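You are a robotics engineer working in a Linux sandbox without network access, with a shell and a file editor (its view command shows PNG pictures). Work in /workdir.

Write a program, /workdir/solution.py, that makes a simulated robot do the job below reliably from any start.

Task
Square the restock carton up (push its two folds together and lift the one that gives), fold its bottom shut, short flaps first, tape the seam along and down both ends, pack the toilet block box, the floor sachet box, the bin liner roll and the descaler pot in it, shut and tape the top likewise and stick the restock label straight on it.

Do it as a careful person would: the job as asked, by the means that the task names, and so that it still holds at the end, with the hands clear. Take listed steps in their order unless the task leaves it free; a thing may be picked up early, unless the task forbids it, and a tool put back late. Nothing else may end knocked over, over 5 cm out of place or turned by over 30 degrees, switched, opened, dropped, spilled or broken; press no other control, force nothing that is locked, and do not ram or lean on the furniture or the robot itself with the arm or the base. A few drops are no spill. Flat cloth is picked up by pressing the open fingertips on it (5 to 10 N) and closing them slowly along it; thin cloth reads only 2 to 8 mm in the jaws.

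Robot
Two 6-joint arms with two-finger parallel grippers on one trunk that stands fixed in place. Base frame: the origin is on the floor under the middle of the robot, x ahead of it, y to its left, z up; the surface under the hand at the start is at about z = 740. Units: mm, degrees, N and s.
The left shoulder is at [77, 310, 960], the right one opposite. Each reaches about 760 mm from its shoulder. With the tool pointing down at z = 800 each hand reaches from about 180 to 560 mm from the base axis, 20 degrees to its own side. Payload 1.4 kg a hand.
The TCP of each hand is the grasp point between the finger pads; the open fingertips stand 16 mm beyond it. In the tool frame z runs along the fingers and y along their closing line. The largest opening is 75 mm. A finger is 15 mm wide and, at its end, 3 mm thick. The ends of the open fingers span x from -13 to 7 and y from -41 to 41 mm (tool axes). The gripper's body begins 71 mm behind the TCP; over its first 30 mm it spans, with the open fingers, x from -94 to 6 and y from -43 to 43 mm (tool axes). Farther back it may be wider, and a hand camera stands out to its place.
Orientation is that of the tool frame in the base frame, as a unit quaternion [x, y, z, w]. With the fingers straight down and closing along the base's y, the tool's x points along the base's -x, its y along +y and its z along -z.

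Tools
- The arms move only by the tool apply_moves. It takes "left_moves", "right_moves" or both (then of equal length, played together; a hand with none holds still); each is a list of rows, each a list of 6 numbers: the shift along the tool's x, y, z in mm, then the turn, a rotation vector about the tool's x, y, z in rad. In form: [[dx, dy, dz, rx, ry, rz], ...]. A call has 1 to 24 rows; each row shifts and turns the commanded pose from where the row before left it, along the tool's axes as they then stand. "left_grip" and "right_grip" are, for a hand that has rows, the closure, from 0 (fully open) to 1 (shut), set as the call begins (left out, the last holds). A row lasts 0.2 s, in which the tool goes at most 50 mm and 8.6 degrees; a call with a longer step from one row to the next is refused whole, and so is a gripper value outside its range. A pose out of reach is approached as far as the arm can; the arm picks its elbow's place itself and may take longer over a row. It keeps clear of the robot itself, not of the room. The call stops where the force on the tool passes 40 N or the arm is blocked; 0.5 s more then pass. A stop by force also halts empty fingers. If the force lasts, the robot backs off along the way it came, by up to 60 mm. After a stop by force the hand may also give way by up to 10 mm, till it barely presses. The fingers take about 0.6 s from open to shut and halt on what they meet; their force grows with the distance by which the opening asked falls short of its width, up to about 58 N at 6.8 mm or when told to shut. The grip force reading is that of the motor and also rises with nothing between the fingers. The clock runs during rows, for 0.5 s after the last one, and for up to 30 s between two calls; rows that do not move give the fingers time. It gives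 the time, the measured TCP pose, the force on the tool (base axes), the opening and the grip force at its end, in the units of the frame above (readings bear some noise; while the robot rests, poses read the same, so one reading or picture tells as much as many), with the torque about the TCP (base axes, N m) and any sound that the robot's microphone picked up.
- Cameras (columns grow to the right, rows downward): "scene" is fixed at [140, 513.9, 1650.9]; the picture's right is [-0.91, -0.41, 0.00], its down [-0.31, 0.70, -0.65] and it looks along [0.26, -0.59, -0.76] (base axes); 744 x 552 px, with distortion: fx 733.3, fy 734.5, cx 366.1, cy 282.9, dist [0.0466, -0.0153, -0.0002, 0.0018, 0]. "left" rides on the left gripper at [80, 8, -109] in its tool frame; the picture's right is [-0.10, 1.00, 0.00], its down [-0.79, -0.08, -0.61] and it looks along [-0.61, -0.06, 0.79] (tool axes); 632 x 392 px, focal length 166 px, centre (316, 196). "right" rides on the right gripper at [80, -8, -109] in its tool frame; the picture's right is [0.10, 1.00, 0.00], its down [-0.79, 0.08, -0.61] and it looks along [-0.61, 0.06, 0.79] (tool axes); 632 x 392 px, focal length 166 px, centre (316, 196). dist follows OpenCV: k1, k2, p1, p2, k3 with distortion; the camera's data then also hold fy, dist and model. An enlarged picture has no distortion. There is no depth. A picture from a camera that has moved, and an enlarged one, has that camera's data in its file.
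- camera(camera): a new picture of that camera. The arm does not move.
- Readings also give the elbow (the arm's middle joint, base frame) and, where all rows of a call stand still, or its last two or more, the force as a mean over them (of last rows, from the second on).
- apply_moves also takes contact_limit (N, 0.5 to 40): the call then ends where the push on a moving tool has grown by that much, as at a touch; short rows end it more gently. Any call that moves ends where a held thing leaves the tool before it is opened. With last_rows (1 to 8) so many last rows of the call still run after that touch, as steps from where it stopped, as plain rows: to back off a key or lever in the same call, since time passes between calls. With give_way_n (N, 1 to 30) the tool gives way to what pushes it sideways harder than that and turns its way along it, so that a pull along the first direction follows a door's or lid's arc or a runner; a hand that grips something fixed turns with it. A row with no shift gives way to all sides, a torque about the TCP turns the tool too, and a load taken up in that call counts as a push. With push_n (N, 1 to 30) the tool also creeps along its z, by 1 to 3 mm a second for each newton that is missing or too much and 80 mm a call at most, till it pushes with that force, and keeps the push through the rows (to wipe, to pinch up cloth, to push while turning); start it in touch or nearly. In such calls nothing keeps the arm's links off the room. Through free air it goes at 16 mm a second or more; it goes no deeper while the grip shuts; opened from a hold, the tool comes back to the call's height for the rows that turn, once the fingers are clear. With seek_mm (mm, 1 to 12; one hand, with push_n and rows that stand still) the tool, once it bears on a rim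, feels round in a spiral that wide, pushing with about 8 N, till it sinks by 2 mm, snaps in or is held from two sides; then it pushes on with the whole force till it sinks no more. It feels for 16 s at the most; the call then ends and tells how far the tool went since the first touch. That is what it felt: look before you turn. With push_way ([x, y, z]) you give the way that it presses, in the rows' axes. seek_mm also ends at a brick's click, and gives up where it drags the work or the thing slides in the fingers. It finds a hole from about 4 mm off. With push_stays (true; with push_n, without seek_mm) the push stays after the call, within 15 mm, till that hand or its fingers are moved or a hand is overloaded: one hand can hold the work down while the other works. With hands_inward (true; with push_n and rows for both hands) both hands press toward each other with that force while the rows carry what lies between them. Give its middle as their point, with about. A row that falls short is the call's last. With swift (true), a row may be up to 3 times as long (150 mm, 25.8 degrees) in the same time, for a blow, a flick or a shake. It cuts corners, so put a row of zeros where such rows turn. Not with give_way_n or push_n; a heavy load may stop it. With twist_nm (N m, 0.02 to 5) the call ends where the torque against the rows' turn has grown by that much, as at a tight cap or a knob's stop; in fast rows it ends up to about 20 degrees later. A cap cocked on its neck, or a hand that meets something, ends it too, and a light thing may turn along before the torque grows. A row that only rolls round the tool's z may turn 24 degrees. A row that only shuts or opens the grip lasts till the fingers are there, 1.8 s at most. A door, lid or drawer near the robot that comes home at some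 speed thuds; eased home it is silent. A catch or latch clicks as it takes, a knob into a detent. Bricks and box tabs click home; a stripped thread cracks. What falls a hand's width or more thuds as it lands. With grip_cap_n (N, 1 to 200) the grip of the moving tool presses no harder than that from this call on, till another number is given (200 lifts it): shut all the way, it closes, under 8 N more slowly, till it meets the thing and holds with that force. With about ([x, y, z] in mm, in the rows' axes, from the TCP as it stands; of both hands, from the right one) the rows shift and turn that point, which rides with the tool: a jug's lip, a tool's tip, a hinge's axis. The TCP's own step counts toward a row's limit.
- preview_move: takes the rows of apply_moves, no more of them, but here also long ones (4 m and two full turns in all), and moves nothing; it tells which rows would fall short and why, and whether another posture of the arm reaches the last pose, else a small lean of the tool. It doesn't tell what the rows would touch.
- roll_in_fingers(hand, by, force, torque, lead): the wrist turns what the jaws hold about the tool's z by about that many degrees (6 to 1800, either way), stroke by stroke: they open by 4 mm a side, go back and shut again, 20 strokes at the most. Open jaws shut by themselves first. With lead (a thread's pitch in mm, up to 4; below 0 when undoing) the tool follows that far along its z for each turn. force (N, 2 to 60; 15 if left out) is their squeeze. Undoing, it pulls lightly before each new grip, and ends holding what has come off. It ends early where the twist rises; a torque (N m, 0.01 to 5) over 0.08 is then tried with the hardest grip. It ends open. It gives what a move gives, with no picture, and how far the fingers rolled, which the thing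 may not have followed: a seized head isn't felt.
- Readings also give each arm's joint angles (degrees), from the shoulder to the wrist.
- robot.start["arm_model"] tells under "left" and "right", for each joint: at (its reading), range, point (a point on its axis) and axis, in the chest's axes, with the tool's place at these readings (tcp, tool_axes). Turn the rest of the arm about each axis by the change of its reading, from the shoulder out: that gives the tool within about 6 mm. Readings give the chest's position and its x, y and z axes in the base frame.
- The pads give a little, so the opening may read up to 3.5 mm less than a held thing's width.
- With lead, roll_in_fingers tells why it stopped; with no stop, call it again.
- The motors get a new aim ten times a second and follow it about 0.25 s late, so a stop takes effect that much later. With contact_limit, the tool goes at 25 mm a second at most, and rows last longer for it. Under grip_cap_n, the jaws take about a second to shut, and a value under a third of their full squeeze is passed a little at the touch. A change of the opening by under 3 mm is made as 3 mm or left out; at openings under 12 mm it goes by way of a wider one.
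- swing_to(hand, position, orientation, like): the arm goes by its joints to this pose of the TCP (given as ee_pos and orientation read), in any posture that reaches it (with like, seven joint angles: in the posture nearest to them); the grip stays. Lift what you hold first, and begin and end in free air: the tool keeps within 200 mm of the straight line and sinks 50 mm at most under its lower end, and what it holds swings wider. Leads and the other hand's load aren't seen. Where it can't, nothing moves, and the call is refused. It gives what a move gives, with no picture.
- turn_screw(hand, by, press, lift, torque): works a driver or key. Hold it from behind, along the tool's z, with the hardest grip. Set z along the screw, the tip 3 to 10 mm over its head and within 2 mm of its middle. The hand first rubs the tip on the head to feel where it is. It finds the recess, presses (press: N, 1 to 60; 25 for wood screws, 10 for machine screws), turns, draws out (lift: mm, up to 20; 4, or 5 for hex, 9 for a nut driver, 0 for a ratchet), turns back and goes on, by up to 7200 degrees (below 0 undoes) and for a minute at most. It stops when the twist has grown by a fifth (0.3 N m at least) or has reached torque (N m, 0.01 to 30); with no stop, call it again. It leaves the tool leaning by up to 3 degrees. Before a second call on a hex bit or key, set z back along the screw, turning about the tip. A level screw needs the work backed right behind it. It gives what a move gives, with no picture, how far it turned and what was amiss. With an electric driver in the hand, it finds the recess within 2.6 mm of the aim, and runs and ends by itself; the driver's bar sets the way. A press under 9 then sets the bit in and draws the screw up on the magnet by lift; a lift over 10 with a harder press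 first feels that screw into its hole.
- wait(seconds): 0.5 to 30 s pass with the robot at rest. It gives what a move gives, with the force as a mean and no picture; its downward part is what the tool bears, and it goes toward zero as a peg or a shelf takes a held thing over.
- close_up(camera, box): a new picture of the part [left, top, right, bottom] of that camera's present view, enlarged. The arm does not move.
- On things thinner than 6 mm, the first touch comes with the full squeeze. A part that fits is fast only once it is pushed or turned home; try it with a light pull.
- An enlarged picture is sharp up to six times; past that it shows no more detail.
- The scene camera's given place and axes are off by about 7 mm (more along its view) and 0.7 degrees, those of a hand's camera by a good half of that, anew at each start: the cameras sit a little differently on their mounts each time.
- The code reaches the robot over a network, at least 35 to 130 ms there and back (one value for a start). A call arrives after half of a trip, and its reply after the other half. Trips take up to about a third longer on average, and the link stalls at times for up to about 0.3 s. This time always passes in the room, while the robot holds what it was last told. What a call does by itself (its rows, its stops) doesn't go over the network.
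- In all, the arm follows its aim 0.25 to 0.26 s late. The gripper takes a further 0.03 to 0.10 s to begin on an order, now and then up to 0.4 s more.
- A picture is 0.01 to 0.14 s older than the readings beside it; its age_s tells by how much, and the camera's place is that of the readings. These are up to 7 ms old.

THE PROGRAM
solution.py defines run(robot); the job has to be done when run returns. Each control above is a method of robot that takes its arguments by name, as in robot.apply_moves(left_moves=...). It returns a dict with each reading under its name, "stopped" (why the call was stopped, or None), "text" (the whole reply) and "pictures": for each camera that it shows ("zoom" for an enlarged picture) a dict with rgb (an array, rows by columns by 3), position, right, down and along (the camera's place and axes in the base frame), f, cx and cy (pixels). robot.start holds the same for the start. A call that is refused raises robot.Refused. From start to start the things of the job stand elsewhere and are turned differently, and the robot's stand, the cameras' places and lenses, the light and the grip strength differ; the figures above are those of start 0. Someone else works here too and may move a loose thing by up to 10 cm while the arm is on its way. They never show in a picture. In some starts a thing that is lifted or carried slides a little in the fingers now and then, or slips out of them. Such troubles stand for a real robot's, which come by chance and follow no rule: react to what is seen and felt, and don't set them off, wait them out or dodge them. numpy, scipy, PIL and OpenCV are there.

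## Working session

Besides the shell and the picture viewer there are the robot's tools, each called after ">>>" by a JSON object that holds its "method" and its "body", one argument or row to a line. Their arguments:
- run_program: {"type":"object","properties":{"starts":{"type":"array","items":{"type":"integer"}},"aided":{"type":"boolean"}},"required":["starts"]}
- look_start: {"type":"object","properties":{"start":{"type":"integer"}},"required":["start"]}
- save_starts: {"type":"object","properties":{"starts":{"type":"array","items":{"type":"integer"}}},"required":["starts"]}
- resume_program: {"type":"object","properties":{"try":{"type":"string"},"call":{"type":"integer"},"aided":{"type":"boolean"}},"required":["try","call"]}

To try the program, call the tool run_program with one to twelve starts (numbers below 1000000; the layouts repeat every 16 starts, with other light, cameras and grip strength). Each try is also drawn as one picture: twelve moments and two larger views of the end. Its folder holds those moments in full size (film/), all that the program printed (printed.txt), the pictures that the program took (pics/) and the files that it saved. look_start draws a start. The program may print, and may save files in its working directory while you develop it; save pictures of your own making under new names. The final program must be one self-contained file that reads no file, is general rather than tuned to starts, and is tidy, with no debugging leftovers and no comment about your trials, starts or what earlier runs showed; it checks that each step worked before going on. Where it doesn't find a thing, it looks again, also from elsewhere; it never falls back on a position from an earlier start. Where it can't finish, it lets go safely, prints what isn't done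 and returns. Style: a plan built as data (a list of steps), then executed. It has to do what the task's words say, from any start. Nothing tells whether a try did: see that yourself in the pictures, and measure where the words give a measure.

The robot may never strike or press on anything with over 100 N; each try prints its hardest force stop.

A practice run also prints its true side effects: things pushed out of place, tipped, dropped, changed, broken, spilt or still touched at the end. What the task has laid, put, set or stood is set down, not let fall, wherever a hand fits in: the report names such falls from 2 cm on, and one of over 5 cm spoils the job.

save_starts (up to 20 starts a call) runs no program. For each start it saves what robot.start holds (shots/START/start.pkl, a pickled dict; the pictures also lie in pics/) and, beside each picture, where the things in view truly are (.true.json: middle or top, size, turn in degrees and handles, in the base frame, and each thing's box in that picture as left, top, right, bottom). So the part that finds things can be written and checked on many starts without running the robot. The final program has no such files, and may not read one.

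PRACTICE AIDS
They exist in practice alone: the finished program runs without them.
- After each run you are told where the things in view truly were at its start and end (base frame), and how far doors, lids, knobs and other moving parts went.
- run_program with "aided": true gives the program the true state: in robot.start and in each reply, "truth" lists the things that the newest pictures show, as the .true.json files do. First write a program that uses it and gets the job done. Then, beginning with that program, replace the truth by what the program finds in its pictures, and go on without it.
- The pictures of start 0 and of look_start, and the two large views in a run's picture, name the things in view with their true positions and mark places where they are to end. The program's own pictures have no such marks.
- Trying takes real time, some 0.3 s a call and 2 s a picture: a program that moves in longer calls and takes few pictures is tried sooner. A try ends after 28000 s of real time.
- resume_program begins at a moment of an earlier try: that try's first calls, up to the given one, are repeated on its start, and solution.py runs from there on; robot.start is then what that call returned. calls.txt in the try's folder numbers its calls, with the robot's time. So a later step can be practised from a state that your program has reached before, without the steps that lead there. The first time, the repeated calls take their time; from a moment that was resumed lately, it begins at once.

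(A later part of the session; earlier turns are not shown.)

```bash
cd /workdir; cat sight.py
```

```text
from core import *
from functools import cached_property
# ---------------------------------------------------------------- pictures and self-calibration

ARM_DOUBT = np.r_[[3.0] * 6, [4] * 3, 3, 2.5, 5, [0.006] * 3]   # joint zeros, fingertips, camera mount
VIEW_DOUBT = np.r_[[0.4] * 3, [0.0025] * 3]                     # play in the joints
SLACK = np.r_[[2.0] * 3, [0.007] * 3]                           # how far a camera may be off after calibration
PICTURE = np.array([632.0, 392.0])
LABEL_HEIGHT = TABLE + 75
MIDWAY = np.array([0.0, 15, 116, 49, 90, 0])                    # a posture in the middle of an arm's space
SURVEY = np.array([(-5, 15, 75, 70, 122, -100), (-25, -5, 82, 74, 115, -100), (-23, -5, 70, 70, 55, -30),
                   (-6, -30, 93, 56, 67, -61), (-15, -40, 138, 42, 43, -77), (-7, -44, 158, -10, 74, -60),
                   (52, -21, 159, 20, 131, -96), (28, 8, 128, 16, 110, -106), (24, 24, 91, 58, 97, -99),
                   (21, 20, 49, 72, 87, 43), (17, -12, 107, 15, 74, 94), (6, 1, 152, 7, 26, 106)], float)


def covered(rays, centres, radii):
    """Which unit rays from a camera meet one of these spheres, given in its frame."""
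    far = np.linalg.norm(centres, axis=1)
    ahead = far > radii + 25
    return (rays @ centres[ahead].T > np.sqrt(far[ahead] ** 2 - radii[ahead] ** 2)).any(-1)


class View:
    """A picture from a hand's camera. It follows the arm's calibration."""

    def __init__(self, picture, arm, arms):
        self.arm, self.read, self.rgb, self.f = arm, arm.read, picture['rgb'], picture['f']
        self.middle = np.array([picture['cx'], picture['cy']]) - 0.5
        given = pose(np.array(picture['position']), axes(picture['along'], picture['right']))
        self.mount = np.linalg.inv(arm.tool(arm.read, true=False)) @ given
        self.open = self.past(arms)

    @property
    def T(self):
        return self.arm.tool(self.read + self.arm.offset) @ self.arm.lens @ self.mount

    def past(self, arms):
        """Mask of the pixels that no part of the robot covers."""
        height, width = self.rgb.shape[:2]
        rays = unit(self.rays(np.dstack(np.meshgrid(np.arange(2, width, 4), np.arange(2, height, 4)))))
        robot = np.zeros(rays.shape[:2], bool)
        for arm in arms:
            centres, radii = arm.spheres(arm.q, arm.hand())
            robot |= covered(rays, place(np.linalg.inv(self.T), centres), radii + (4 if arm is self.arm else 20))
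        robot = ndimage.binary_dilation(robot, iterations=2)
        return cv2.resize(np.uint8(~robot), (width, height), interpolation=cv2.INTER_NEAREST)

    def rays(self, pixels):
        return np.concatenate([(pixels - self.middle) / self.f, np.ones_like(pixels[..., :1])], -1)

    def pixels(self, points, frame=np.eye(4)):
        """Where points, given in one frame or in each of many, show in the picture."""
        lens = np.array([[self.f, 0, self.middle[0]], [0, self.f, self.middle[1]], [0, 0, 1]])
        P = np.float32(lens @ np.linalg.inv(self.T)[:3] @ frame)
        rays = np.float32(points) @ np.swapaxes(P[..., :3], -1, -2) + P[..., None, :, 3]
        return (rays[..., :2] / rays[..., 2:].clip(1e-3)).clip(-999, 9999)

    @cached_property
    def colours(self):
        """For each pixel, the number of the likeliest colour."""
        tint = tints(cv2.GaussianBlur(self.rgb, (3, 3), 0.7)) - np.float32(self.arm.tint)
        odd = [(((tint - c[:3]) / c[3:]) ** 2).sum(-1) for c in np.float32(list(COLOURS.values()))]
        return np.uint8(np.argmin(odd + [np.full_like(odd[0], 14)], axis=0))

    @cached_property
    def edges(self):
        """For each pixel, the cosine and sine of twice the angle across an edge, scaled by how marked that is."""
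        logs = cv2.GaussianBlur(np.log(self.rgb + np.float32(12)), (0, 0), 0.6)
        x, y = (cv2.Sobel(logs, -1, *way, scale=0.125) for way in ((1, 0), (0, 1)))
        strength = (x * x + y * y).sum(-1, keepdims=True)
        around = cv2.GaussianBlur(strength, (0, 0), 1.5)[..., None]
        return np.dstack([(x * x - y * y).sum(-1), (2 * x * y).sum(-1)]) / (0.4 * strength + around + 0.0015)

    def grain(self, blur):
        return cv2.GaussianBlur(self.edges, (0, 0), blur + 0.3) * np.hypot(1, blur / 1.2)

    def drape(self, surface, *layers):
        """Layers of this picture as they lie on a grid of points."""
        where = self.pixels(surface)
        return [cv2.remap(layer, where, None, cv2.INTER_LINEAR) for layer in layers]


def surfaces():
    """Grids of points near which print can be expected: just over the table, and on a slope behind it."""
    x, y = np.mgrid[860:200:-1.2, 480:-560:-1.2]
    yield np.dstack([x, y, 0 * x + TABLE + 35])
    rise, turn = np.mgrid[380:0:-1.2, 40:-110:-0.1]
    yield level(turn) * (690 + 0.48 * rise[..., None]) + UP * (TABLE + 0.88 * rise[..., None])


def features(view, surface):
    """Pixels, rough places and descriptors of the marks that a view shows when draped over a surface."""
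    grey, known = view.drape(surface, cv2.cvtColor(view.rgb, cv2.COLOR_RGB2GRAY), view.open)
    keys, looks = cv2.SIFT_create(1200, contrastThreshold=0.02).detectAndCompute(grey, cv2.erode(known, np.ones((9, 9))))
    if len(keys) < 8:
        return np.zeros((0, 2)), np.zeros((0, 3)), np.zeros((0, 128))
    cells = np.array([key.pt[::-1] for key in keys]).T
    places = np.stack([ndimage.map_coordinates(surface[..., k], cells, order=1) for k in range(3)], -1)
    return view.pixels(places), places, np.sqrt(looks / looks.sum(1, keepdims=True))


def matches(one, other):
    """Pairs of features that look alike and agree, plane by plane, with a homography."""
    if not len(one[0]) or not len(other[0]):
        return
    alike = one[2] @ other[2].T * (spatial.distance.cdist(one[1], other[1]) < 160)
    second, first = -np.sort(-alike, axis=1)[:, 1::-1].T
    b = alike.argmax(1)
    a = np.flatnonzero((1 - first < 0.52 * (1 - second)) & (alike.argmax(0)[b] == np.arange(len(b))))
    while len(a) >= 7:
        agree = cv2.findHomography(one[0][a], other[0][b[a]], cv2.RANSAC, 2.0)[1].ravel() > 0
        if agree.sum() < 7:
            break
        yield from zip(a[agree], b[a[agree]])
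        a = a[~agree]


def sightings(views):
    """For each sighting of a mark that three views or more show: view, mark and pixel; and the marks' rough places."""
    found, pairs = [], []
    for surface in surfaces():
        batch = [features(view, surface) for view in views]
        firsts = sum(len(f[0]) for f in found) + np.cumsum([0] + [len(f[0]) for f in batch])
        pairs += [(firsts[i] + a, firsts[k] + b) for i in range(len(views)) for k in range(i)
                  for a, b in matches(batch[i], batch[k])]
        found += batch
    if len(pairs) < 300:
        raise Failed('too few marks are in view to calibrate the arms')
    pixels, places = (np.concatenate([f[k] for f in found]) for k in (0, 1))
    seen_in = np.concatenate([np.full(len(f[0]), k % len(views)) for k, f in enumerate(found)])
    links = sparse.coo_matrix((np.ones(len(pairs)), np.transpose(pairs)), (len(pixels),) * 2)
    marks = sparse.csgraph.connected_components(links, directed=False)[1]
    kept = np.bincount(marks)[marks] >= 3
    _, first, marks = np.unique(marks[kept], return_index=True, return_inverse=True)
    return seen_in[kept], marks, pixels[kept], places[kept][first]


def calibrate(arms, views):
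    """Find each arm's joint zeros, shoulder place and camera mount, so that all views agree on where the
    marks in them lie (bundle adjustment). Returns the median miss in pixels."""
    seen_in, marks, pixels, places = sightings(views)
    owner = np.array([arms.index(view.arm) for view in views])
    reads, mounts, middles, focals = (np.array([getattr(view, name) for view in views])
                                      for name in ('read', 'mount', 'middle', 'f'))

    def base(arm, errors):
        return errors[..., 6:9] + (arm.tool(MIDWAY, False) - arm.tool(MIDWAY + errors[..., :6], False))[..., :3, 3]

    def cameras(own):
        errors = own[:, :15] * ARM_DOUBT
        tools = np.array([shifted(arm.tool(reads + errors[:, :6], False), base(arm, errors)) for arm in arms])
        T = tools[owner, np.arange(len(views))] @ motion(errors[:, 9:]) @ mounts @ motion(own[:, 15:] * VIEW_DOUBT)
        return np.linalg.inv(T)[seen_in]

    def misses(T, moved):
        local = (T[:, :3, :3] @ (places + 500 * moved)[marks, :, None])[..., 0] + T[:, :3, 3]
        return middles[seen_in] + focals[seen_in, None] * local[:, :2] / local[:, 2:].clip(30) - pixels

    of_view = np.c_[15 * owner[:, None] + np.arange(15), 30 + np.arange(6 * len(views)).reshape(-1, 6)]
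    of_mark = 30 + 6 * len(views) + np.arange(places.size).reshape(-1, 3)
    columns = np.repeat(np.c_[of_view[seen_in], of_mark[marks]], 2, axis=0)
    x = np.zeros(of_mark.max() + 1)
    for scale in np.r_[np.geomspace(40, 0.7, 10), [0.7] * 6]:
        own, moved = x[of_view], x[of_mark]
        T = cameras(own)
        miss = misses(T, moved)
        nudged = [misses(cameras(own + e), moved) for e in 1e-4 * np.eye(21)] + [misses(T, moved + e) for e in 1e-4 * np.eye(3)]
        weight = 1 / np.sqrt(scale ** 2 + (miss ** 2).sum(1, keepdims=True))
        slopes = np.stack([(n - miss) * weight / 1e-4 for n in nudged], -1)
        J = sparse.csr_matrix((slopes.ravel(), columns.ravel(), np.arange(len(columns) + 1) * 24), (len(columns), len(x)))
        order = np.arange(len(x))[::-1]
        normal = (J.T @ J + sparse.identity(len(x))).tocsc()[order][:, order]
        x -= sparse.linalg.spsolve(normal, (J.T @ (miss * weight).ravel() + x * (np.arange(len(x)) < of_mark.min()))[order], permc_spec='NATURAL')[order]
    heights = (places + 500 * x[of_mark])[:, 2]
    trials = LABEL_HEIGHT + np.arange(-22, 22, 0.25)
    label = trials[np.exp(-(heights[:, None] - trials) ** 2 / 3).sum(0).argmax()]
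    for arm, errors in zip(arms, x[:30].reshape(2, 15) * ARM_DOUBT):
        arm.offset, arm.base, arm.lens = errors[:6], base(arm, errors) + UP * (LABEL_HEIGHT - label), motion(errors[9:])
    return np.median(np.linalg.norm(miss, axis=1))


# ---------------------------------------------------------------- finding things

COLOURS = {  # log of red/green, blue/green and brightness, less the table's; then their spreads
    'table': (0, 0, 0, 0.02, 0.05, 0.3), 'card': (0.06, -0.01, -0.3, 0.03, 0.06, 0.45),
    'white': (-0.15, 0.29, 0.3, 0.07, 0.12, 0.3), 'dark': (-0.13, 0.26, -0.9, 0.1, 0.15, 0.35),
    'blue': (-0.45, 0.9, -0.3, 0.25, 0.3, 0.5), 'green': (-0.7, -0.1, -0.3, 0.25, 0.2, 0.5),
    'yellow': (0.06, -1.2, -0.3, 0.07, 0.4, 0.4), 'red': (0.87, 0.15, -0.5, 0.2, 0.15, 0.4),
    'orange': (0.26, -0.42, -0.35, 0.07, 0.15, 0.4)}


def tints(rgb):
    return np.log(rgb + np.float32(6)) @ np.float32([[1, 0, 1 / 3], [-1, -1, 1 / 3], [0, 1, 1 / 3]])


def table_tint(views):
    """The table's colour as one camera renders it."""
    x, y = np.mgrid[300:660:8.0, -500:300:8.0]
    layers = [view.drape(np.dstack([x, y, 0 * x + TABLE]), view.rgb, view.open) for view in views]
    seen = tints(np.concatenate([rgb[known > 0] for rgb, known in layers]))
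    seen = seen[(np.abs(seen - np.median(seen, 0)) < (0.1, 0.08, 0.5)).all(1)]
    return np.median(seen[seen[:, 0] - seen[:, 2] / 8 < np.percentile(seen[:, 0] - seen[:, 2] / 8, 60)], 0)


def rectangle(x0, x1, y0, y1, z):
    return np.array([(x0, y0, z), (x1, y0, z), (x1, y1, z), (x0, y1, z), (x0, y0, z)], float)


def circle(x, y, radius, z):
    return np.array([x, y, z]) + radius * level(np.arange(0, 361, 20))


def filled(outline):
    """Points spread over the inside of a closed outline."""
    rim = dotted(outline, np.linalg.norm(np.diff(outline, axis=0), axis=1).sum() / 14)[0]
    middle = outline[1:].mean(0)
    return middle + np.r_[0.88 * (rim - middle), 0.5 * (rim[::2] - middle)]


def dotted(line, apart):
    """Points along a line of straight pieces, and its direction at each."""
    counts = np.maximum(np.linalg.norm(np.diff(line, axis=0), axis=1) / apart, 1).round().astype(int)
    points = [np.linspace(a, b, 2 * n + 1)[1::2] for a, b, n in zip(line, line[1:], counts)]
    return np.concatenate(points), np.repeat(unit(np.diff(line, axis=0)), counts, axis=0)


def sample(layer, where):
    return cv2.remap(layer, where, None, cv2.INTER_NEAREST if layer.dtype == np.uint8 else cv2.INTER_LINEAR)


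def alignment(edges, ways):
    """How well the edges found in a picture run along these directions."""
    x, y = np.moveaxis(ways, -1, 0)
    return ((y * y - x * x) * edges[..., 0] - 2 * x * y * edges[..., 1]) / (x * x + y * y + 1e-3)


def hidden(eye, points, blocks):
    """Which points lie behind a block, seen from the eye."""
    behind = np.zeros(len(points), bool)
    for centre, R, half in blocks:
        start, way = (eye - centre) @ R, (points - eye) @ R + 1e-9
        walls = np.array([(side * (half - 0.6) - start) / way for side in (-1, 1)])
        enter, leave = walls.min(0).max(1), walls.max(0).min(1)
        behind |= (enter < leave) & (enter < 1) & (leave > 0)
    return behind


class Model:
    """What a thing looks like, in its own frame: lines that show as edges, coloured points, and blocks that hide."""

    def __init__(self, lines, paint, blocks=()):
        self.radius = np.linalg.norm(np.concatenate(lines)[:, :2], axis=1).max()
        self.edges, self.ways = map(np.concatenate, zip(*[dotted(line, self.radius / 9) for line in lines]))
        self.spots = np.concatenate([points for _, points in paint])
        self.colours = np.concatenate([[list(COLOURS).index(colour)] * len(points) for colour, points in paint])
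        self.blocks = blocks

    def in_sight(self, points, view, T, others):
        eye = view.T[:3, 3]
        return np.flatnonzero(~hidden(place(np.linalg.inv(T), eye), points, self.blocks) & ~hidden(eye, place(T, points), others))

    def agreement(self, poses, views, blur, others, most):
        """For each pose, the shares of the colours and of the edges that the views bear out. Each view may have its own poses."""
        sums, random = np.zeros((2, 2, poses.shape[-3])), np.random.default_rng(0)
        for view, own in zip(views, np.broadcast_to(poses, (len(views), *poses.shape[-3:]))):
            middle = own[len(own) // 2]
            ray = view.T[:3, 3] - middle[:3, 3]
            scale = view.f / np.linalg.norm(ray)
            for kind, points in enumerate((self.spots, self.edges)):
                picks = random.permutation(self.in_sight(points, view, middle, others))[:most]
                if not len(picks):
                    continue
                where = view.pixels(points[picks], own)
                known = sample(view.open, where)
                if kind:
                    match = alignment(sample(view.grain(blur * scale), where), view.pixels(points[picks] + self.ways[picks], own) - where)
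                else:
                    match = sample(view.colours, where) == self.colours[picks]
                counts = np.array([(match * known).sum(1), 0.8 * known.sum(1) + 0.2 * len(picks) / len(views)])
                sums[kind] += min(scale, 1.5) * unit(ray)[2] * counts / len(picks)
        return 0.8 * sums[:, 0] / sums[:, 1].clip(1e-6)

    def moved(self, T, x, y, turn):
        """Poses off T in the table's plane; the turn is counted in mm at the rim."""
        return pose(T[:3, 3] + np.c_[x, y, 0 * x], spin(UP, np.degrees(turn / self.radius)) @ T[:3, :3])

    def polish(self, views, T, others):
        """Draw the lines onto the nearest edges, allowing each camera to be a little off. Returns the pose and its shares."""
        x, trials = np.zeros(3 + 6 * len(views)), np.r_[np.zeros((1, 9)), np.eye(9) * 0.2]
        doubt, across = np.r_[[20.0] * 3, np.ones(6 * len(views))], np.linspace(-2.5, 2.5, 31)[:, None]
        picks = [self.in_sight(self.edges, view, T, others) for view in views]
        for mm in np.geomspace(4, 0.8, 14):
            normal, pull, seen = np.diag(doubt ** -2), -x / doubt ** 2, []
            for k, view in enumerate(views):
                own = np.r_[0:3, 3 + 6 * k:9 + 6 * k]
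                near, points = x[own] + trials, self.edges[picks[k]]
                poses = view.T @ motion(near[:, 3:] * SLACK) @ np.linalg.inv(view.T) @ self.moved(T, *near[:, :3].T)
                seen.append(poses[:1])
                if not len(points):
                    continue
                where = view.pixels(points, poses)
                ways = unit(view.pixels(points + self.ways[picks[k]], poses[0]) - where[0] + 1e-4)
                side = ways[:, ::-1] * [1, -1] * (0.8 + mm * view.f / np.linalg.norm(place(T, points) - view.T[:3, 3], axis=1))[:, None]
                probes = np.float32(where[0] + across[..., None] * side)
                votes = alignment(sample(view.edges, probes), ways).clip(0) ** 2 * sample(view.open, probes) * np.exp(-across ** 2 / 2)
                weights = 0.3 * votes.sum(0) / (votes.sum(0) + 0.5)
                slopes = ((where[1:] - where[0]) * side).sum(-1) / (side ** 2).sum(-1) / 0.2
                normal[np.ix_(own, own)] += slopes * weights @ slopes.T
                pull[own] += slopes * weights @ ((votes * across).sum(0) / (votes.sum(0) + 1e-6))
            x += np.linalg.solve(normal, pull)
        return self.moved(T, *x[:3, None])[0], self.agreement(np.array(seen), views, 0.6, others, 400)[:, 0]

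    def fit(self, views, guess, reach, swing, others=()):
        """The pose within `reach` mm and `swing` degrees of the guess that best fits the views, its shares and its merit."""
        def search(T, mm, counts, most):
            poses = self.moved(T, *grid(*[np.arange(-n, n + 1) * mm for n in counts]))
            parts = [poses[k::len(poses) // 8000 + 1] for k in range(len(poses) // 8000 + 1)]
            poses, shares = np.concatenate(parts), np.concatenate([self.agreement(part, views, 0.55 * mm, others, most).T for part in parts])
            ranks = np.argsort(-merit(poses, shares))[:4000]
            return poses[ranks], shares[ranks]

        def merit(poses, shares):
            taken = clearance(poses[..., None, :3, 3], 0, others) < 0
            return shares.sum(-1) - taken - 0.02 * (((poses[..., :2, 3] - guess[:2, 3]) / reach) ** 2).sum(-1)

        first = np.clip(self.radius / 5, 8, 16)
        counts = np.ceil(np.r_[np.broadcast_to(reach, 2), np.radians(swing) * self.radius] / first)
        poses, found = search(guess, first, counts, 24 if counts[:2].prod() > 100 else 80)[0], []
        while len(poses) and len(found) < 7:
            near, shares = poses, None
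            poses = poses[np.abs(place(poses, self.edges[::9]) - place(poses[0], self.edges[::9])).max((1, 2)) > 1.6 * first]
            for mm in np.geomspace(first / 2, 0.4 if len(views) > 8 else 2, 5 if len(views) > 8 else 3):
                near, shares = search(near[0], mm, (2, 2, 2 if swing else 0), 300)
            found.append((near[0], shares[0]) if len(views) > 8 else self.polish(views, near[0], others))
        return max([(T, shares, merit(T, shares)) for T, shares in found], key=lambda fit: fit[2])


class Sight(Rig):
    """The robot with its hand cameras."""

    def snap(self, arm, box=(0, 0, *PICTURE)):
        reply = self.take(self.robot.close_up(camera=arm.name, box=[int(side) for side in box]))
        return View(reply['pictures']['zoom'], arm, self.arms)

    def survey(self):
        """Picture the table from many postures, high over it, and calibrate the arms by these views."""
        views = []
        for q in SURVEY:
            tracks = {arm: arm.tool(np.linspace(arm.joints(arm.aim)[0], q, 13)[1:]) for arm in self.arms}
            self.move(tracks, width=dict.fromkeys(self.arms, 0), mm=45, deg=8)
            self.take(self.robot.wait(seconds=0.5))
            views += [self.snap(arm) for arm in self.arms]
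        if calibrate(self.arms, views) > 0.8:
            raise Failed('the pictures do not agree on where the arms are')
        for arm in self.arms:
            own = [view for view in views if view.arm is arm]
            arm.aim, arm.tint = arm.tool(arm.joints(arm.sent, true=False)[0] + arm.offset - arm.lead), table_tint(own)
            arm.eye, arm.focal = arm.lens @ own[0].mount, own[0].f
        return views

    def glance(self, points, margin=25, arms=None):
        """Enlarged views of some points, from each hand camera that has most of them in sight as it stands."""
        views = []
        for arm in arms or self.arms:
            local = place(np.linalg.inv(arm.now @ arm.eye), points)
            pixels = PICTURE / 2 + arm.focal * local[:, :2] / local[:, 2:].clip(1)
            inside = (np.abs(pixels / PICTURE - 0.5) < 0.5).all(1)
            far = np.median(local[:, 2])
            if inside.mean() > 0.4 and far < 650:
                low, high = pixels[inside].min(0), pixels[inside].max(0)
                size = PICTURE * np.clip(((high - low + 2 * margin * arm.focal / far) / PICTURE).max(), 0.2, 1)
                corner = np.clip((low + high - size) / 2, 0, PICTURE - size)
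                views.append(self.snap(arm, np.r_[corner, corner + size]))
        return views

    def lookout(self, arm, points, far, obstacles, avoid=()):
        """A pose from which the arm's camera has a steep and whole view of some points, unlike those to avoid.
        Returns it with its line of sight and its score."""
        aside, ahead, k = grid([-0.4, 0, 0.4], [-0.3, -0.1], np.flatnonzero(STANCES[:, 2, 2] < -0.4)[::2])
        rays = (STANCES[k] @ unit(np.c_[ahead, aside, 0 * aside + 1])[..., None])[..., 0]
        steep = (rays[:, 2] < -0.6) & (rays[:, 2] > -0.95)
        for ray in avoid:
            steep &= rays @ ray < 0.9
        rays, middle, other, hand = rays[steep], points.mean(0), self.other(arm).body(berth=55), arm.hand()
        poses = pose(middle - far * rays, STANCES[k[steep]], arm.eye[:3, 3])
        scores = arm.rate(poses[:, None], [[*TRUNK, other, *obstacles]], hand).clip(None, 1.2)
        local = place(np.linalg.inv(poses @ arm.eye), points[::len(points) // 24 + 1])
        seen = (np.abs(arm.focal * local[..., :2]) < 0.46 * PICTURE * local[..., 2:]).all(-1)
        seen &= ~covered(unit(local), place(np.linalg.inv(arm.eye), hand[:, :3]), hand[:, 3] + 8)
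        sight = middle - np.linspace(0.25, 0.9, 5)[:, None] * far * rays[:, None]
        scores = np.where(scores > 0.4, scores + 3 * seen.mean(1) + clearance(sight, 0, [other]).clip(None, 60) / 60, -9)
        scores -= np.linalg.norm((arm.joints(poses)[0] - arm.q) * SWEEP, axis=1) / 500
        return poses[scores.argmax()], rays[scores.argmax()], scores.max()
```

```bash
cd /workdir && ls && wc -l core.py sight.py carton.py scene.py job.py devjob.py && cat core.py
```

```text
__pycache__
align.py
all.sh
b1.py
b2.py
b3.py
ba.py
c1.py
c2.py
c3.py
c4.py
carton.py
carton_v3.py
carve.py
chk.py
core.py
core_v1.py
core_v2.py
core_v3.py
d1.py
d10.py
d11.py
d12.py
d13.py
d14.py
d2.py
d3.py
d4.py
d5.py
d6.py
d7.py
d8.py
d9.py
dev.py
devjob.py
dry.py
dry0.py
e1.py
e2.py
e3.py
e4.py
ed.py
fit1.py
fit2.py
g1.py
g10.py
g2.py
g3.py
g4.py
g5.py
g6.py
g7.py
g8.py
g9.py
g_a.txt
g_b.txt
gall.sh
geo.py
ghost.py
job.py
job_old.py
job_v1.py
job_v2.py
job_v3.py
kin.py
last.sh
lay.py
m1.py
m2.py
m3.py
ov.py
ov2.py
p1.py
p2.py
p3.py
p4.py
p5.py
p6.py
p7.py
p8.py
p9.py
pba.py
pic.py
pics
q1.py
q2.py
runs
scene.py
scene_v1.py
scene_v2.py
scene_v3.py
sfm.py
shots
sight.py
sight_v1.py
sol_full.py
solution.py
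start0
sv
t1.py
t2.py
v
vis.py
   414 core.py
   394 sight.py
   162 carton.py
   466 scene.py
   670 job.py
   113 devjob.py
  2219 total
import cv2
import numpy as np
from scipy import ndimage, optimize, sparse, spatial
from scipy.spatial.transform import Rotation

UP = np.array([0.0, 0.0, 1.0])
NONE = np.zeros(3)
TABLE = 740.0
RANDOM = np.random.default_rng(0)


class Failed(Exception):
    """A step did not work."""


# ---------------------------------------------------------------- geometry

def unit(v):
    v = np.asarray(v, float)
    return v / np.linalg.norm(v, axis=-1, keepdims=True)


def cos(deg):
    return np.cos(np.radians(deg))


def sin(deg):
    return np.sin(np.radians(deg))


def wrap(deg, period=360):
    return (deg + period / 2) % period - period / 2


def level(heading):
    """Horizontal unit vector(s) with this heading."""
    return np.stack([cos(heading), sin(heading), 0.0 * np.asarray(heading)], -1)


def heading(v):
    return np.degrees(np.arctan2(v[..., 1], v[..., 0]))


def spin(axis, deg):
    """Rotation matrices about an axis."""
    vectors = unit(axis) * np.radians(deg)[..., None]
    return Rotation.from_rotvec(vectors.reshape(-1, 3)).as_matrix().reshape(vectors.shape + (3,))


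def axes(z, x):
    """Rotation whose z is given and whose x is as near as can be to the one given."""
    z, x = np.broadcast_arrays(unit(z), x)
    y = unit(np.cross(z, x))
    return np.stack([np.cross(y, z), y, z], -1)


def leaning(head, tilt, roll):
    """Fingers down, then leaning by `tilt` toward the heading `head`, rolled about their own line."""
    return spin(UP, head) @ spin([0, -1, 0], tilt) @ np.diag([-1.0, 1, -1]) @ spin(UP, roll)


def grid(*values):
    return [v.ravel() for v in np.meshgrid(*values, indexing='ij')]


def pose(point, R=np.eye(3), at=NONE):
    """Pose(s) with orientation R that put the local point `at` on `point`."""
    origin = point - (R @ np.asarray(at, float)[..., None])[..., 0]
    T = np.zeros(origin.shape[:-1] + (4, 4))
    T[..., :3, :3], T[..., :3, 3], T[..., 3, 3] = R, origin, 1
    return T


def place(T, points):
    return np.asarray(points, float) @ np.swapaxes(T[..., :3, :3], -1, -2) + (
        T[..., :3, 3] if np.ndim(points) == 1 else T[..., None, :3, 3])


def shifted(T, by):
    return pose(T[..., :3, 3] + by, T[..., :3, :3])


def step(A, B):
    """Shift and rotation vector that lead from pose A to pose B, in A's axes."""
    D = np.linalg.inv(A) @ B
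    return np.r_[D[:3, 3], Rotation.from_matrix(D[:3, :3]).as_rotvec()]


def motion(steps):
    """Pose(s) for a shift and a rotation vector."""
    return pose(steps[..., :3], Rotation.from_rotvec(steps[..., 3:]).as_matrix())


def between(A, B, t):
    return A @ motion(step(A, B) * t)


def pieces(A, B, mm, deg):
    """How many steps of this length and angle it takes from A to B."""
    s = step(A, B)
    return int(np.ceil(max(np.linalg.norm(s[:3]) / mm, np.degrees(np.linalg.norm(s[3:])) / deg, 1)))


def block(T, size, centre=NONE):
    """An obstacle: a box of this size about a point of the frame T."""
    return place(T, centre), T[:3, :3], np.asarray(size) / 2


def clearance(centres, radii, obstacles):
    """Smallest gap between spheres and obstacles, which are blocks or (centres, radii) of spheres."""
    c = centres.astype(np.float32)
    gap = np.full(c.shape[:-1], 999, np.float32)
    for obstacle in obstacles:
        parts = [np.asarray(part, np.float32) for part in obstacle]
        if len(parts) == 3:
            d = np.abs((c - parts[0]) @ parts[1]) - parts[2]
            out = np.maximum(d, 0)
            deep = np.maximum(np.maximum(d[..., 0], d[..., 1]), d[..., 2])
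            gap = np.minimum(gap, np.sqrt(np.einsum('...i,...i', out, out)) + np.minimum(deep, 0))
        else:
            d = (c * c).sum(-1)[..., None] - 2 * c @ parts[0].T + (parts[0] ** 2).sum(-1)
            gap = np.minimum(gap, (np.sqrt(np.maximum(d, 0)) - parts[1]).min(-1))
    return (gap - radii).min(-1)


# ---------------------------------------------------------------- arms

LOW = np.array([-148, -88, 2, -88, 2, -118.0])
HIGH = np.array([173, 118, 175, 88, 178, 118.0])
UPPER, FORE, FORE_BEND, WRIST, HAND, HAND_ASIDE = 264.0, 252.3, 13.76, 73.8, 166.4, 44.2
FRICTION = np.array([0.26, 0.72, 0.5, 0.45, 0.45, 0.35])        # degrees by which a joint trails
STIFFNESS = np.array([80, 80, 80, 11.5, 11.5, 11.0])            # N m per radian
SWEEP = np.array([8, 8, 6, 4, 3, 2.5])                          # mm that a degree sweeps
TIP = np.array([-1.0, 0.0, 13.0])
FINGER = [(-4, 12, 3), (2, 12, 3), (-14, 0, 4), (2, 0, 4), (-23, -10, 5), (2, -10, 5), (-31, -20, 6.5),
          (-14, -20, 6.5), (1, -20, 6.5), (-42, -30, 8.5), (0, -30, 8.5), (-54, -40, 11), (-28, -40, 11),
          (-1, -40, 11), (-80, -60, 16), (-44, -60, 16), (-6, -60, 16)]
TRUNK = [block(pose([0, 0, 895]), (250, 800, 40)), block(pose([-30, 0, 1250]), (120, 140, 700)),
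         block(pose([0, 0, 415]), (320, 880, 830))]
NOTHING = np.zeros((0, 4))


def stances(apart=12):
    """Orientations of a hand, evenly spread from pointing down to a little above level."""
    head, tilt = np.transpose([(head, tilt) for tilt in range(0, 100, apart)
                               for head in np.linspace(0, 360, int(360 / apart * sin(tilt)) + 1, endpoint=False)])
    return (leaning(head, tilt, 0.0)[:, None] @ spin(UP, np.arange(0, 360, apart))).reshape(-1, 3, 3)


STANCES = stances()
TURNS, NEIGHBOURS = spatial.cKDTree(STANCES.reshape(-1, 9)).query(STANCES.reshape(-1, 9), 20)
TURNS = 8 * TURNS ** 2


class Arm:
    """Shape, kinematics and state of one arm. Poses are true ones: the readings, corrected."""

    def __init__(self, name):
        self.name, self.side = name, 1 if name == 'left' else -1
        self.offset, self.base, self.lens = np.zeros(6), np.zeros(3), np.eye(4)
        self.held, self.weight = NOTHING, (0.0, NONE)
        self.point, self.push, self.lead = TIP, NONE, np.zeros(6)
        self.read = self.sent = self.aim = self.width = self.force = self.tint = self.eye = self.focal = None

    def links(self, q, true=True):
        """Shoulder, elbow, wrist joints and tool pose for these joint angles."""
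        out, across = level(-self.side * q[..., 0]), level(90 - self.side * q[..., 0])

        def along(deg):
            return sin(deg)[..., None] * out + cos(deg)[..., None] * UP

        pitch, yaw, roll = q[..., 1:4].sum(-1), self.side * (q[..., 4:5] - 90), -self.side * q[..., 5:6]
        shoulder = np.array([60, 300 * self.side, 960]) + self.base * true + 20 * out
        elbow = shoulder + UPPER * along(q[..., 1])
        knuckle = elbow + FORE * along(q[..., 1] + q[..., 2] - FORE_BEND)
        wrist = knuckle + WRIST * along(pitch)
        z, n = along(pitch) * cos(yaw) + across * sin(yaw), along(pitch - 90)
        x = -n * cos(roll) - np.cross(z, n) * sin(roll)
        return shoulder, elbow, knuckle, wrist, pose(wrist + HAND * z + HAND_ASIDE * x, axes(z, x))

    def tool(self, q, true=True):
        return self.links(q, true)[-1]

    def joints(self, T, true=True):
        """Joint angles for tool poses, and how far inside their ranges they are."""
        x, z = T[..., :3, 0], T[..., :3, 2]
        w = T[..., :3, 3] - HAND * z - HAND_ASIDE * x - [60, 300 * self.side, 960] - self.base * true
        turn = heading(w)
        pitch = np.degrees(np.arctan2((z * level(turn)).sum(-1), z[..., 2]))
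        pitch = wrap(pitch - 110) + 110
        yaw = np.degrees(np.arcsin(np.clip((z * level(turn + 90)).sum(-1), -1, 1)))
        r = np.hypot(w[..., 0], w[..., 1]) - 20 - WRIST * sin(pitch)
        h = w[..., 2] - WRIST * cos(pitch)
        span = np.hypot(r, h)
        bend = np.degrees(np.arccos(np.clip((span ** 2 - UPPER ** 2 - FORE ** 2) / (2 * UPPER * FORE), -1, 1)))
        lift = np.degrees(np.arctan2(r, h) - np.arctan2(FORE * sin(bend), UPPER + FORE * cos(bend)))
        m = cos(pitch)[..., None] * level(turn) - sin(pitch)[..., None] * UP
        roll = np.degrees(np.arctan2((np.cross(m, x) * z).sum(-1), (m * x).sum(-1)))
        q = np.stack([-self.side * turn, lift, bend + FORE_BEND, pitch - lift - bend - FORE_BEND,
                      90 + self.side * yaw, -self.side * roll], -1)
        room = np.minimum(q - LOW - self.offset.clip(0), HIGH + self.offset.clip(None, 0) - q).min(-1)
        return q, np.minimum(room, bend - 24)

    @property
    def q(self):
        return self.read + self.offset

    @property
    def now(self):
        return self.tool(self.q)

    @property
    def tip(self):
        return place(self.now, TIP)

    @property
    def working(self):
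        """Where the tool's working point is."""
        return place(self.now, self.point)

    def flex(self, q, force, at):
        """Degrees by which the joints give when the tool's point `at` exerts this force."""
        points = place(self.tool(q + np.r_[np.zeros((1, 6)), np.eye(6) * 0.01]), at)
        return np.degrees((points[1:] - points[0]) @ force / np.radians(10) / STIFFNESS)

    def strength(self, T, way):
        """The hardest push from this pose for which the joints need not give so far that the arm counts as blocked."""
        q = self.joints(T)[0]
        give = step(self.tool(q), self.tool(q + self.flex(q, 20 * way, TIP)))
        return 20 * min(112 / np.linalg.norm(give[:3]), 0.41 / np.linalg.norm(give[3:]))

    def hand(self, width=None, bare=0):
        """Spheres (x, y, z, r) that fill the gripper and its load, less `bare` mm of the fingertips."""
        half = (self.width if width is None else width) / 2
        balls = [(x, s * (half + min(r * (0.5 if z > 5 else 0.9), 10)), z, r)
                 for x, z, r in FINGER for s in (1, -1) if z <= 15 - bare]
        balls += [(x, y, -82, 22) for x in (-76, -44, -12) for y in (-22, 22)]
        balls += [(-44, 0, -112, 31), (-44, 0, -140, 31), (87, 8 * self.side, -123, 21)]
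        balls += [(x, 8 * self.side, -127, 9) for x in (10, 35, 58)]
        return np.r_[balls, self.held]

    def spheres(self, q, hand):
        shoulder, elbow, knuckle, wrist, T = self.links(q)
        out = level(-self.side * q[..., 0])
        over_elbow, over_wrist = (sin(pitch) * UP - cos(pitch) * out
                                  for pitch in (q[..., 1:3].sum(-1)[..., None], q[..., 1:4].sum(-1)[..., None]))
        bend, motor = elbow + 60 * over_elbow, wrist + 70 * over_wrist
        limbs = [shoulder + (elbow - shoulder) * t for t in (0.4, 0.7, 1)]
        limbs += [bend + (knuckle - bend) * t for t in (0.1, 0.3, 0.5, 0.75, 1)]
        limbs += [(knuckle + motor) / 2, motor, wrist]
        centres = np.concatenate([np.stack(limbs, -2), place(T, hand[:, :3])], -2)
        return centres, np.r_[45, 45, 50, 48, 42, 40, 38, 42, 40, 40, 38, hand[:, 3]]

    def body(self, T=None, width=None, berth=32):
        """The arm as an obstacle, where it is or with its tool at T."""
        centres, radii = self.spheres(self.q if T is None else self.joints(T)[0], self.hand(width))
        more = np.where(radii >= 16, berth, radii)
        more[len(radii) - len(self.held):] = 10
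        return centres, radii + more

    def rate(self, tracks, obstacles, hand):
        """Score candidate tracks (N, K, 4, 4) by joint room and by clearance; 0 is just feasible.

        `obstacles` holds one list for each of the K moments."""
        q, room = self.joints(tracks)
        jump = np.abs(np.diff(q, axis=1)).max((1, 2), initial=0)
        room = np.minimum(room.min(1), 70 - jump)
        gap = np.full(len(tracks), 25.0)
        for k in np.argsort(np.abs(np.linspace(-1, 1, tracks.shape[1])))[::-1]:
            alive = (room > 0) & (gap > -10)
            if alive.any():
                gap[alive] = np.minimum(gap[alive], clearance(*self.spheres(q[alive, k], hand), obstacles[k]))
        return np.minimum(room / 15, np.where(room > 0, gap / 12, -1))

    def stroke(self, points, obstacles, hand, liking=0):
        """Poses that lead the fingertip through the points, turning the hand as little as room allows."""
        tracks = pose(np.asarray(points)[:, None], STANCES, TIP)
        scores = np.array([self.rate(T[:, None], [near], hand) for T, near in zip(tracks, obstacles)])
        costs = np.where(scores > 0, 1 / scores.clip(0.02, 1.5) ** 2, 1e4 - scores) - liking
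        total, back = costs[0], []
        for cost in costs[1:]:
            ways = total[NEIGHBOURS] + TURNS
            back.append(NEIGHBOURS[np.arange(len(ways)), ways.argmin(1)])
            total = ways.min(1) + cost
        picks = [total.argmin()]
        for before in back[::-1]:
            picks.insert(0, before[picks[0]])
        moments = np.arange(len(picks))
        return tracks[moments, picks], scores[moments, picks].min()

    def route(self, goal, obstacles, hand, want=25):
        """Tool poses along a free way through joint space, found on a random road map."""
        ends = np.array([self.joints(self.aim)[0], self.joints(goal)[0]])
        tight = clearance(*self.spheres(ends, hand), obstacles) - 3

        def free(q):
            away = np.linalg.norm((q[:, None] - ends) * SWEEP, axis=-1)
            return clearance(*self.spheres(q, hand), obstacles) >= (tight + away / 12).min(1).clip(None, want)

        def line(a, b, mm):
            return np.linspace(a, b, int(np.linalg.norm((b - a) * SWEEP) / mm) + 2)

        for count, stride in ((0, 1), (200, 3000), (400, 400), (900, 100), (900, 100)):
            about = ends[0] + RANDOM.uniform(-0.5, 1.5, (count, 1)).clip(0, 1) * (ends[1] - ends[0])
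            nodes = about + RANDOM.normal(size=(count, 6)) * RANDOM.uniform(15, 190, (count, 1)) / SWEEP
            nodes = nodes.clip(LOW + [8, 8, 35, 10, 14, 10], HIGH - [8, 8, 8, 10, 14, 10])
            nodes = np.r_[ends, nodes[free(nodes) & (np.abs(self.joints(self.tool(nodes))[0] - nodes) < 1).all(1)]]
            cost = spatial.distance.cdist(nodes * SWEEP, nodes * SWEEP)
            cost, tried = 40 + cost + cost ** 2 / stride, set()
            for _ in range(250):
                before = sparse.csgraph.dijkstra(cost, indices=1, return_predecessors=True)[1]
                if before[0] < 0:
                    break
                chain = [0]
                while chain[-1] != 1:
                    chain.append(before[chain[-1]])
                edges = list(zip(chain, chain[1:]))
                for a, b in set(edges) - tried:
                    cost[a, b] = cost[b, a] = cost[a, b] * free(line(nodes[a], nodes[b], 14)).all()
                tried.update(edges)
                if all(cost[edge] for edge in edges):
                    return self.tool(np.concatenate([line(nodes[a], nodes[b], 30)[1:] for a, b in edges]))
        raise Failed(f'no free way for the {self.name} arm')


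class Rig:
    """Moves the soft arms along true poses, leading the joints by their friction and their load."""

    def __init__(self, robot):
        self.robot, self.heard = robot, ''
        self.left, self.right = self.arms = Arm('left'), Arm('right')
        self.take(robot.start)
        for arm in self.arms:
            self.rest(arm)

    def take(self, reply):
        for arm in self.arms:
            if arm.name + '_ee_pos' in reply:
                R = Rotation.from_quat(reply[arm.name + '_orientation']).as_matrix()
                arm.read = arm.joints(pose(reply[arm.name + '_ee_pos'], R), true=False)[0]
                arm.width = reply[arm.name + '_gripper_width']
                arm.force = np.array(reply[arm.name + '_contact_force'])
        return reply

    def other(self, arm):
        return self.right if arm is self.left else self.left

    @staticmethod
    def rest(arm):
        arm.aim, arm.sent, arm.lead, arm.push = arm.now, arm.tool(arm.read, true=False), np.zeros(6), NONE

    def realign(self, arm):
        """Make the robot's commanded pose the one that the arm is in, whatever a stop has made of it."""
        self.rest(arm)
        turn = Rotation.from_matrix(arm.sent[:3, :3]).as_quat()
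        self.take(self.robot.swing_to(hand=arm.name, position=arm.sent[:3, 3].tolist(), orientation=turn.tolist(),
                                      like=np.insert(arm.read, 2, 0).tolist()))

    def move(self, tracks, push=None, width=None, mm=32, deg=6, **options):
        """Lead the arms together through their poses, ramping to the given pushes (N)."""
        push, width, self.heard = push or {}, width or {}, ''
        tracks = {arm: np.r_[[arm.aim], np.reshape(track, (-1, 4, 4))] for arm, track in tracks.items()}
        legs = len(next(iter(tracks.values()))) - 1
        pushes = {arm: np.r_[[arm.push], push[arm]] if np.ndim(push.get(arm)) == 2
                  else np.linspace(arm.push, push.get(arm, arm.push), legs + 1) for arm in tracks}
        counts = [max(max(pieces(*tracks[arm][k:k + 2], mm, deg), int(np.ptp(pushes[arm][k:k + 2], axis=0).max() / 2))
                      for arm in tracks) for k in range(legs)]
        plans = {arm: self.commands(arm, tracks[arm], pushes[arm], counts) for arm in tracks}
        rows = [{arm: plan[0] for arm, plan in plans.items()}]
        for k in range(1, sum(counts) + 1):
            n = max(pieces(plan[k - 1][0], plan[k][0], 48, 8.3) for plan in plans.values())
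            rows += [{arm: (between(plan[k - 1][0], plan[k][0], (i + 1) / n), *plan[k][1:])
                      for arm, plan in plans.items()} for i in range(n)]
        for first in range(0, len(rows) - 1, 24):
            part, call = rows[first:first + 25], dict(options)
            for arm in tracks:
                call[arm.name + '_moves'] = [step(a[arm][0], b[arm][0]).tolist() for a, b in zip(part, part[1:])]
                if arm in width:
                    call[arm.name + '_grip'] = 1 - width[arm] / 75
            reply = self.take(self.robot.apply_moves(**call))
            for arm in tracks:
                arm.sent, arm.aim, arm.lead, arm.push = part[-1][arm]
            self.heard += ' '.join(line for line in reply['text'].splitlines() if 'heard' in line)
            if reply['stopped'] or 'out of reach' in reply['text']:
                for arm in self.arms if reply['stopped'] else tracks:
                    (self.rest if reply['stopped'] else self.realign)(arm)
                raise Failed(f"the robot stopped: {reply['stopped'] or 'a pose was out of reach'}")

    @staticmethod
    def commands(arm, track, pushes, counts):
        """(pose to send, true aim, friction lead, push) for each row of a track."""
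        aims = [between(track[k], track[k + 1], (i + 1) / n) for k, n in enumerate(counts) for i in range(n)]
        forces = np.concatenate([np.linspace(pushes[k], pushes[k + 1], n + 1)[1:] for k, n in enumerate(counts)])
        qs = arm.joints(np.array([arm.aim] + aims))[0]
        beyond = np.abs(qs[1:] - arm.offset - (HIGH + LOW) / 2) - (HIGH - LOW) / 2
        if beyond.max() > 4 or qs[1:, 2].min() < min(FORE_BEND + 4, qs[0, 2] - 1):
            raise Failed(f'a pose is out of reach of the {arm.name} arm')
        plan = [(arm.sent, arm.aim, arm.lead, arm.push)]
        for aim, q, moved, force in zip(aims, qs[1:], np.diff(qs, axis=0), forces):
            lead = np.clip(plan[-1][2] + 2 * moved, -FRICTION, FRICTION)
            give = arm.flex(q, force, arm.point) + arm.flex(q, UP * arm.weight[0], arm.weight[1])
            order = np.clip(q - arm.offset + lead + give, LOW + 0.3, HIGH - 0.3)
            plan.append((arm.tool(order, true=False), aim, lead, force))
        return plan

    def go(self, arm, track, push=None, width=None, **options):
        self.move({arm: track}, None if push is None else {arm: np.asarray(push, float)},
                  None if width is None else {arm: width}, **options)

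    def travel(self, arm, goal, obstacles, width=None):
        """Go to a pose through free air."""
        hand = np.r_[arm.hand(), arm.hand(width)] if width is not None else arm.hand()
        way = arm.route(goal, [*obstacles, *TRUNK, self.other(arm).body(berth=45)], hand)
        self.go(arm, way, push=NONE, width=width, mm=40, deg=7)
```

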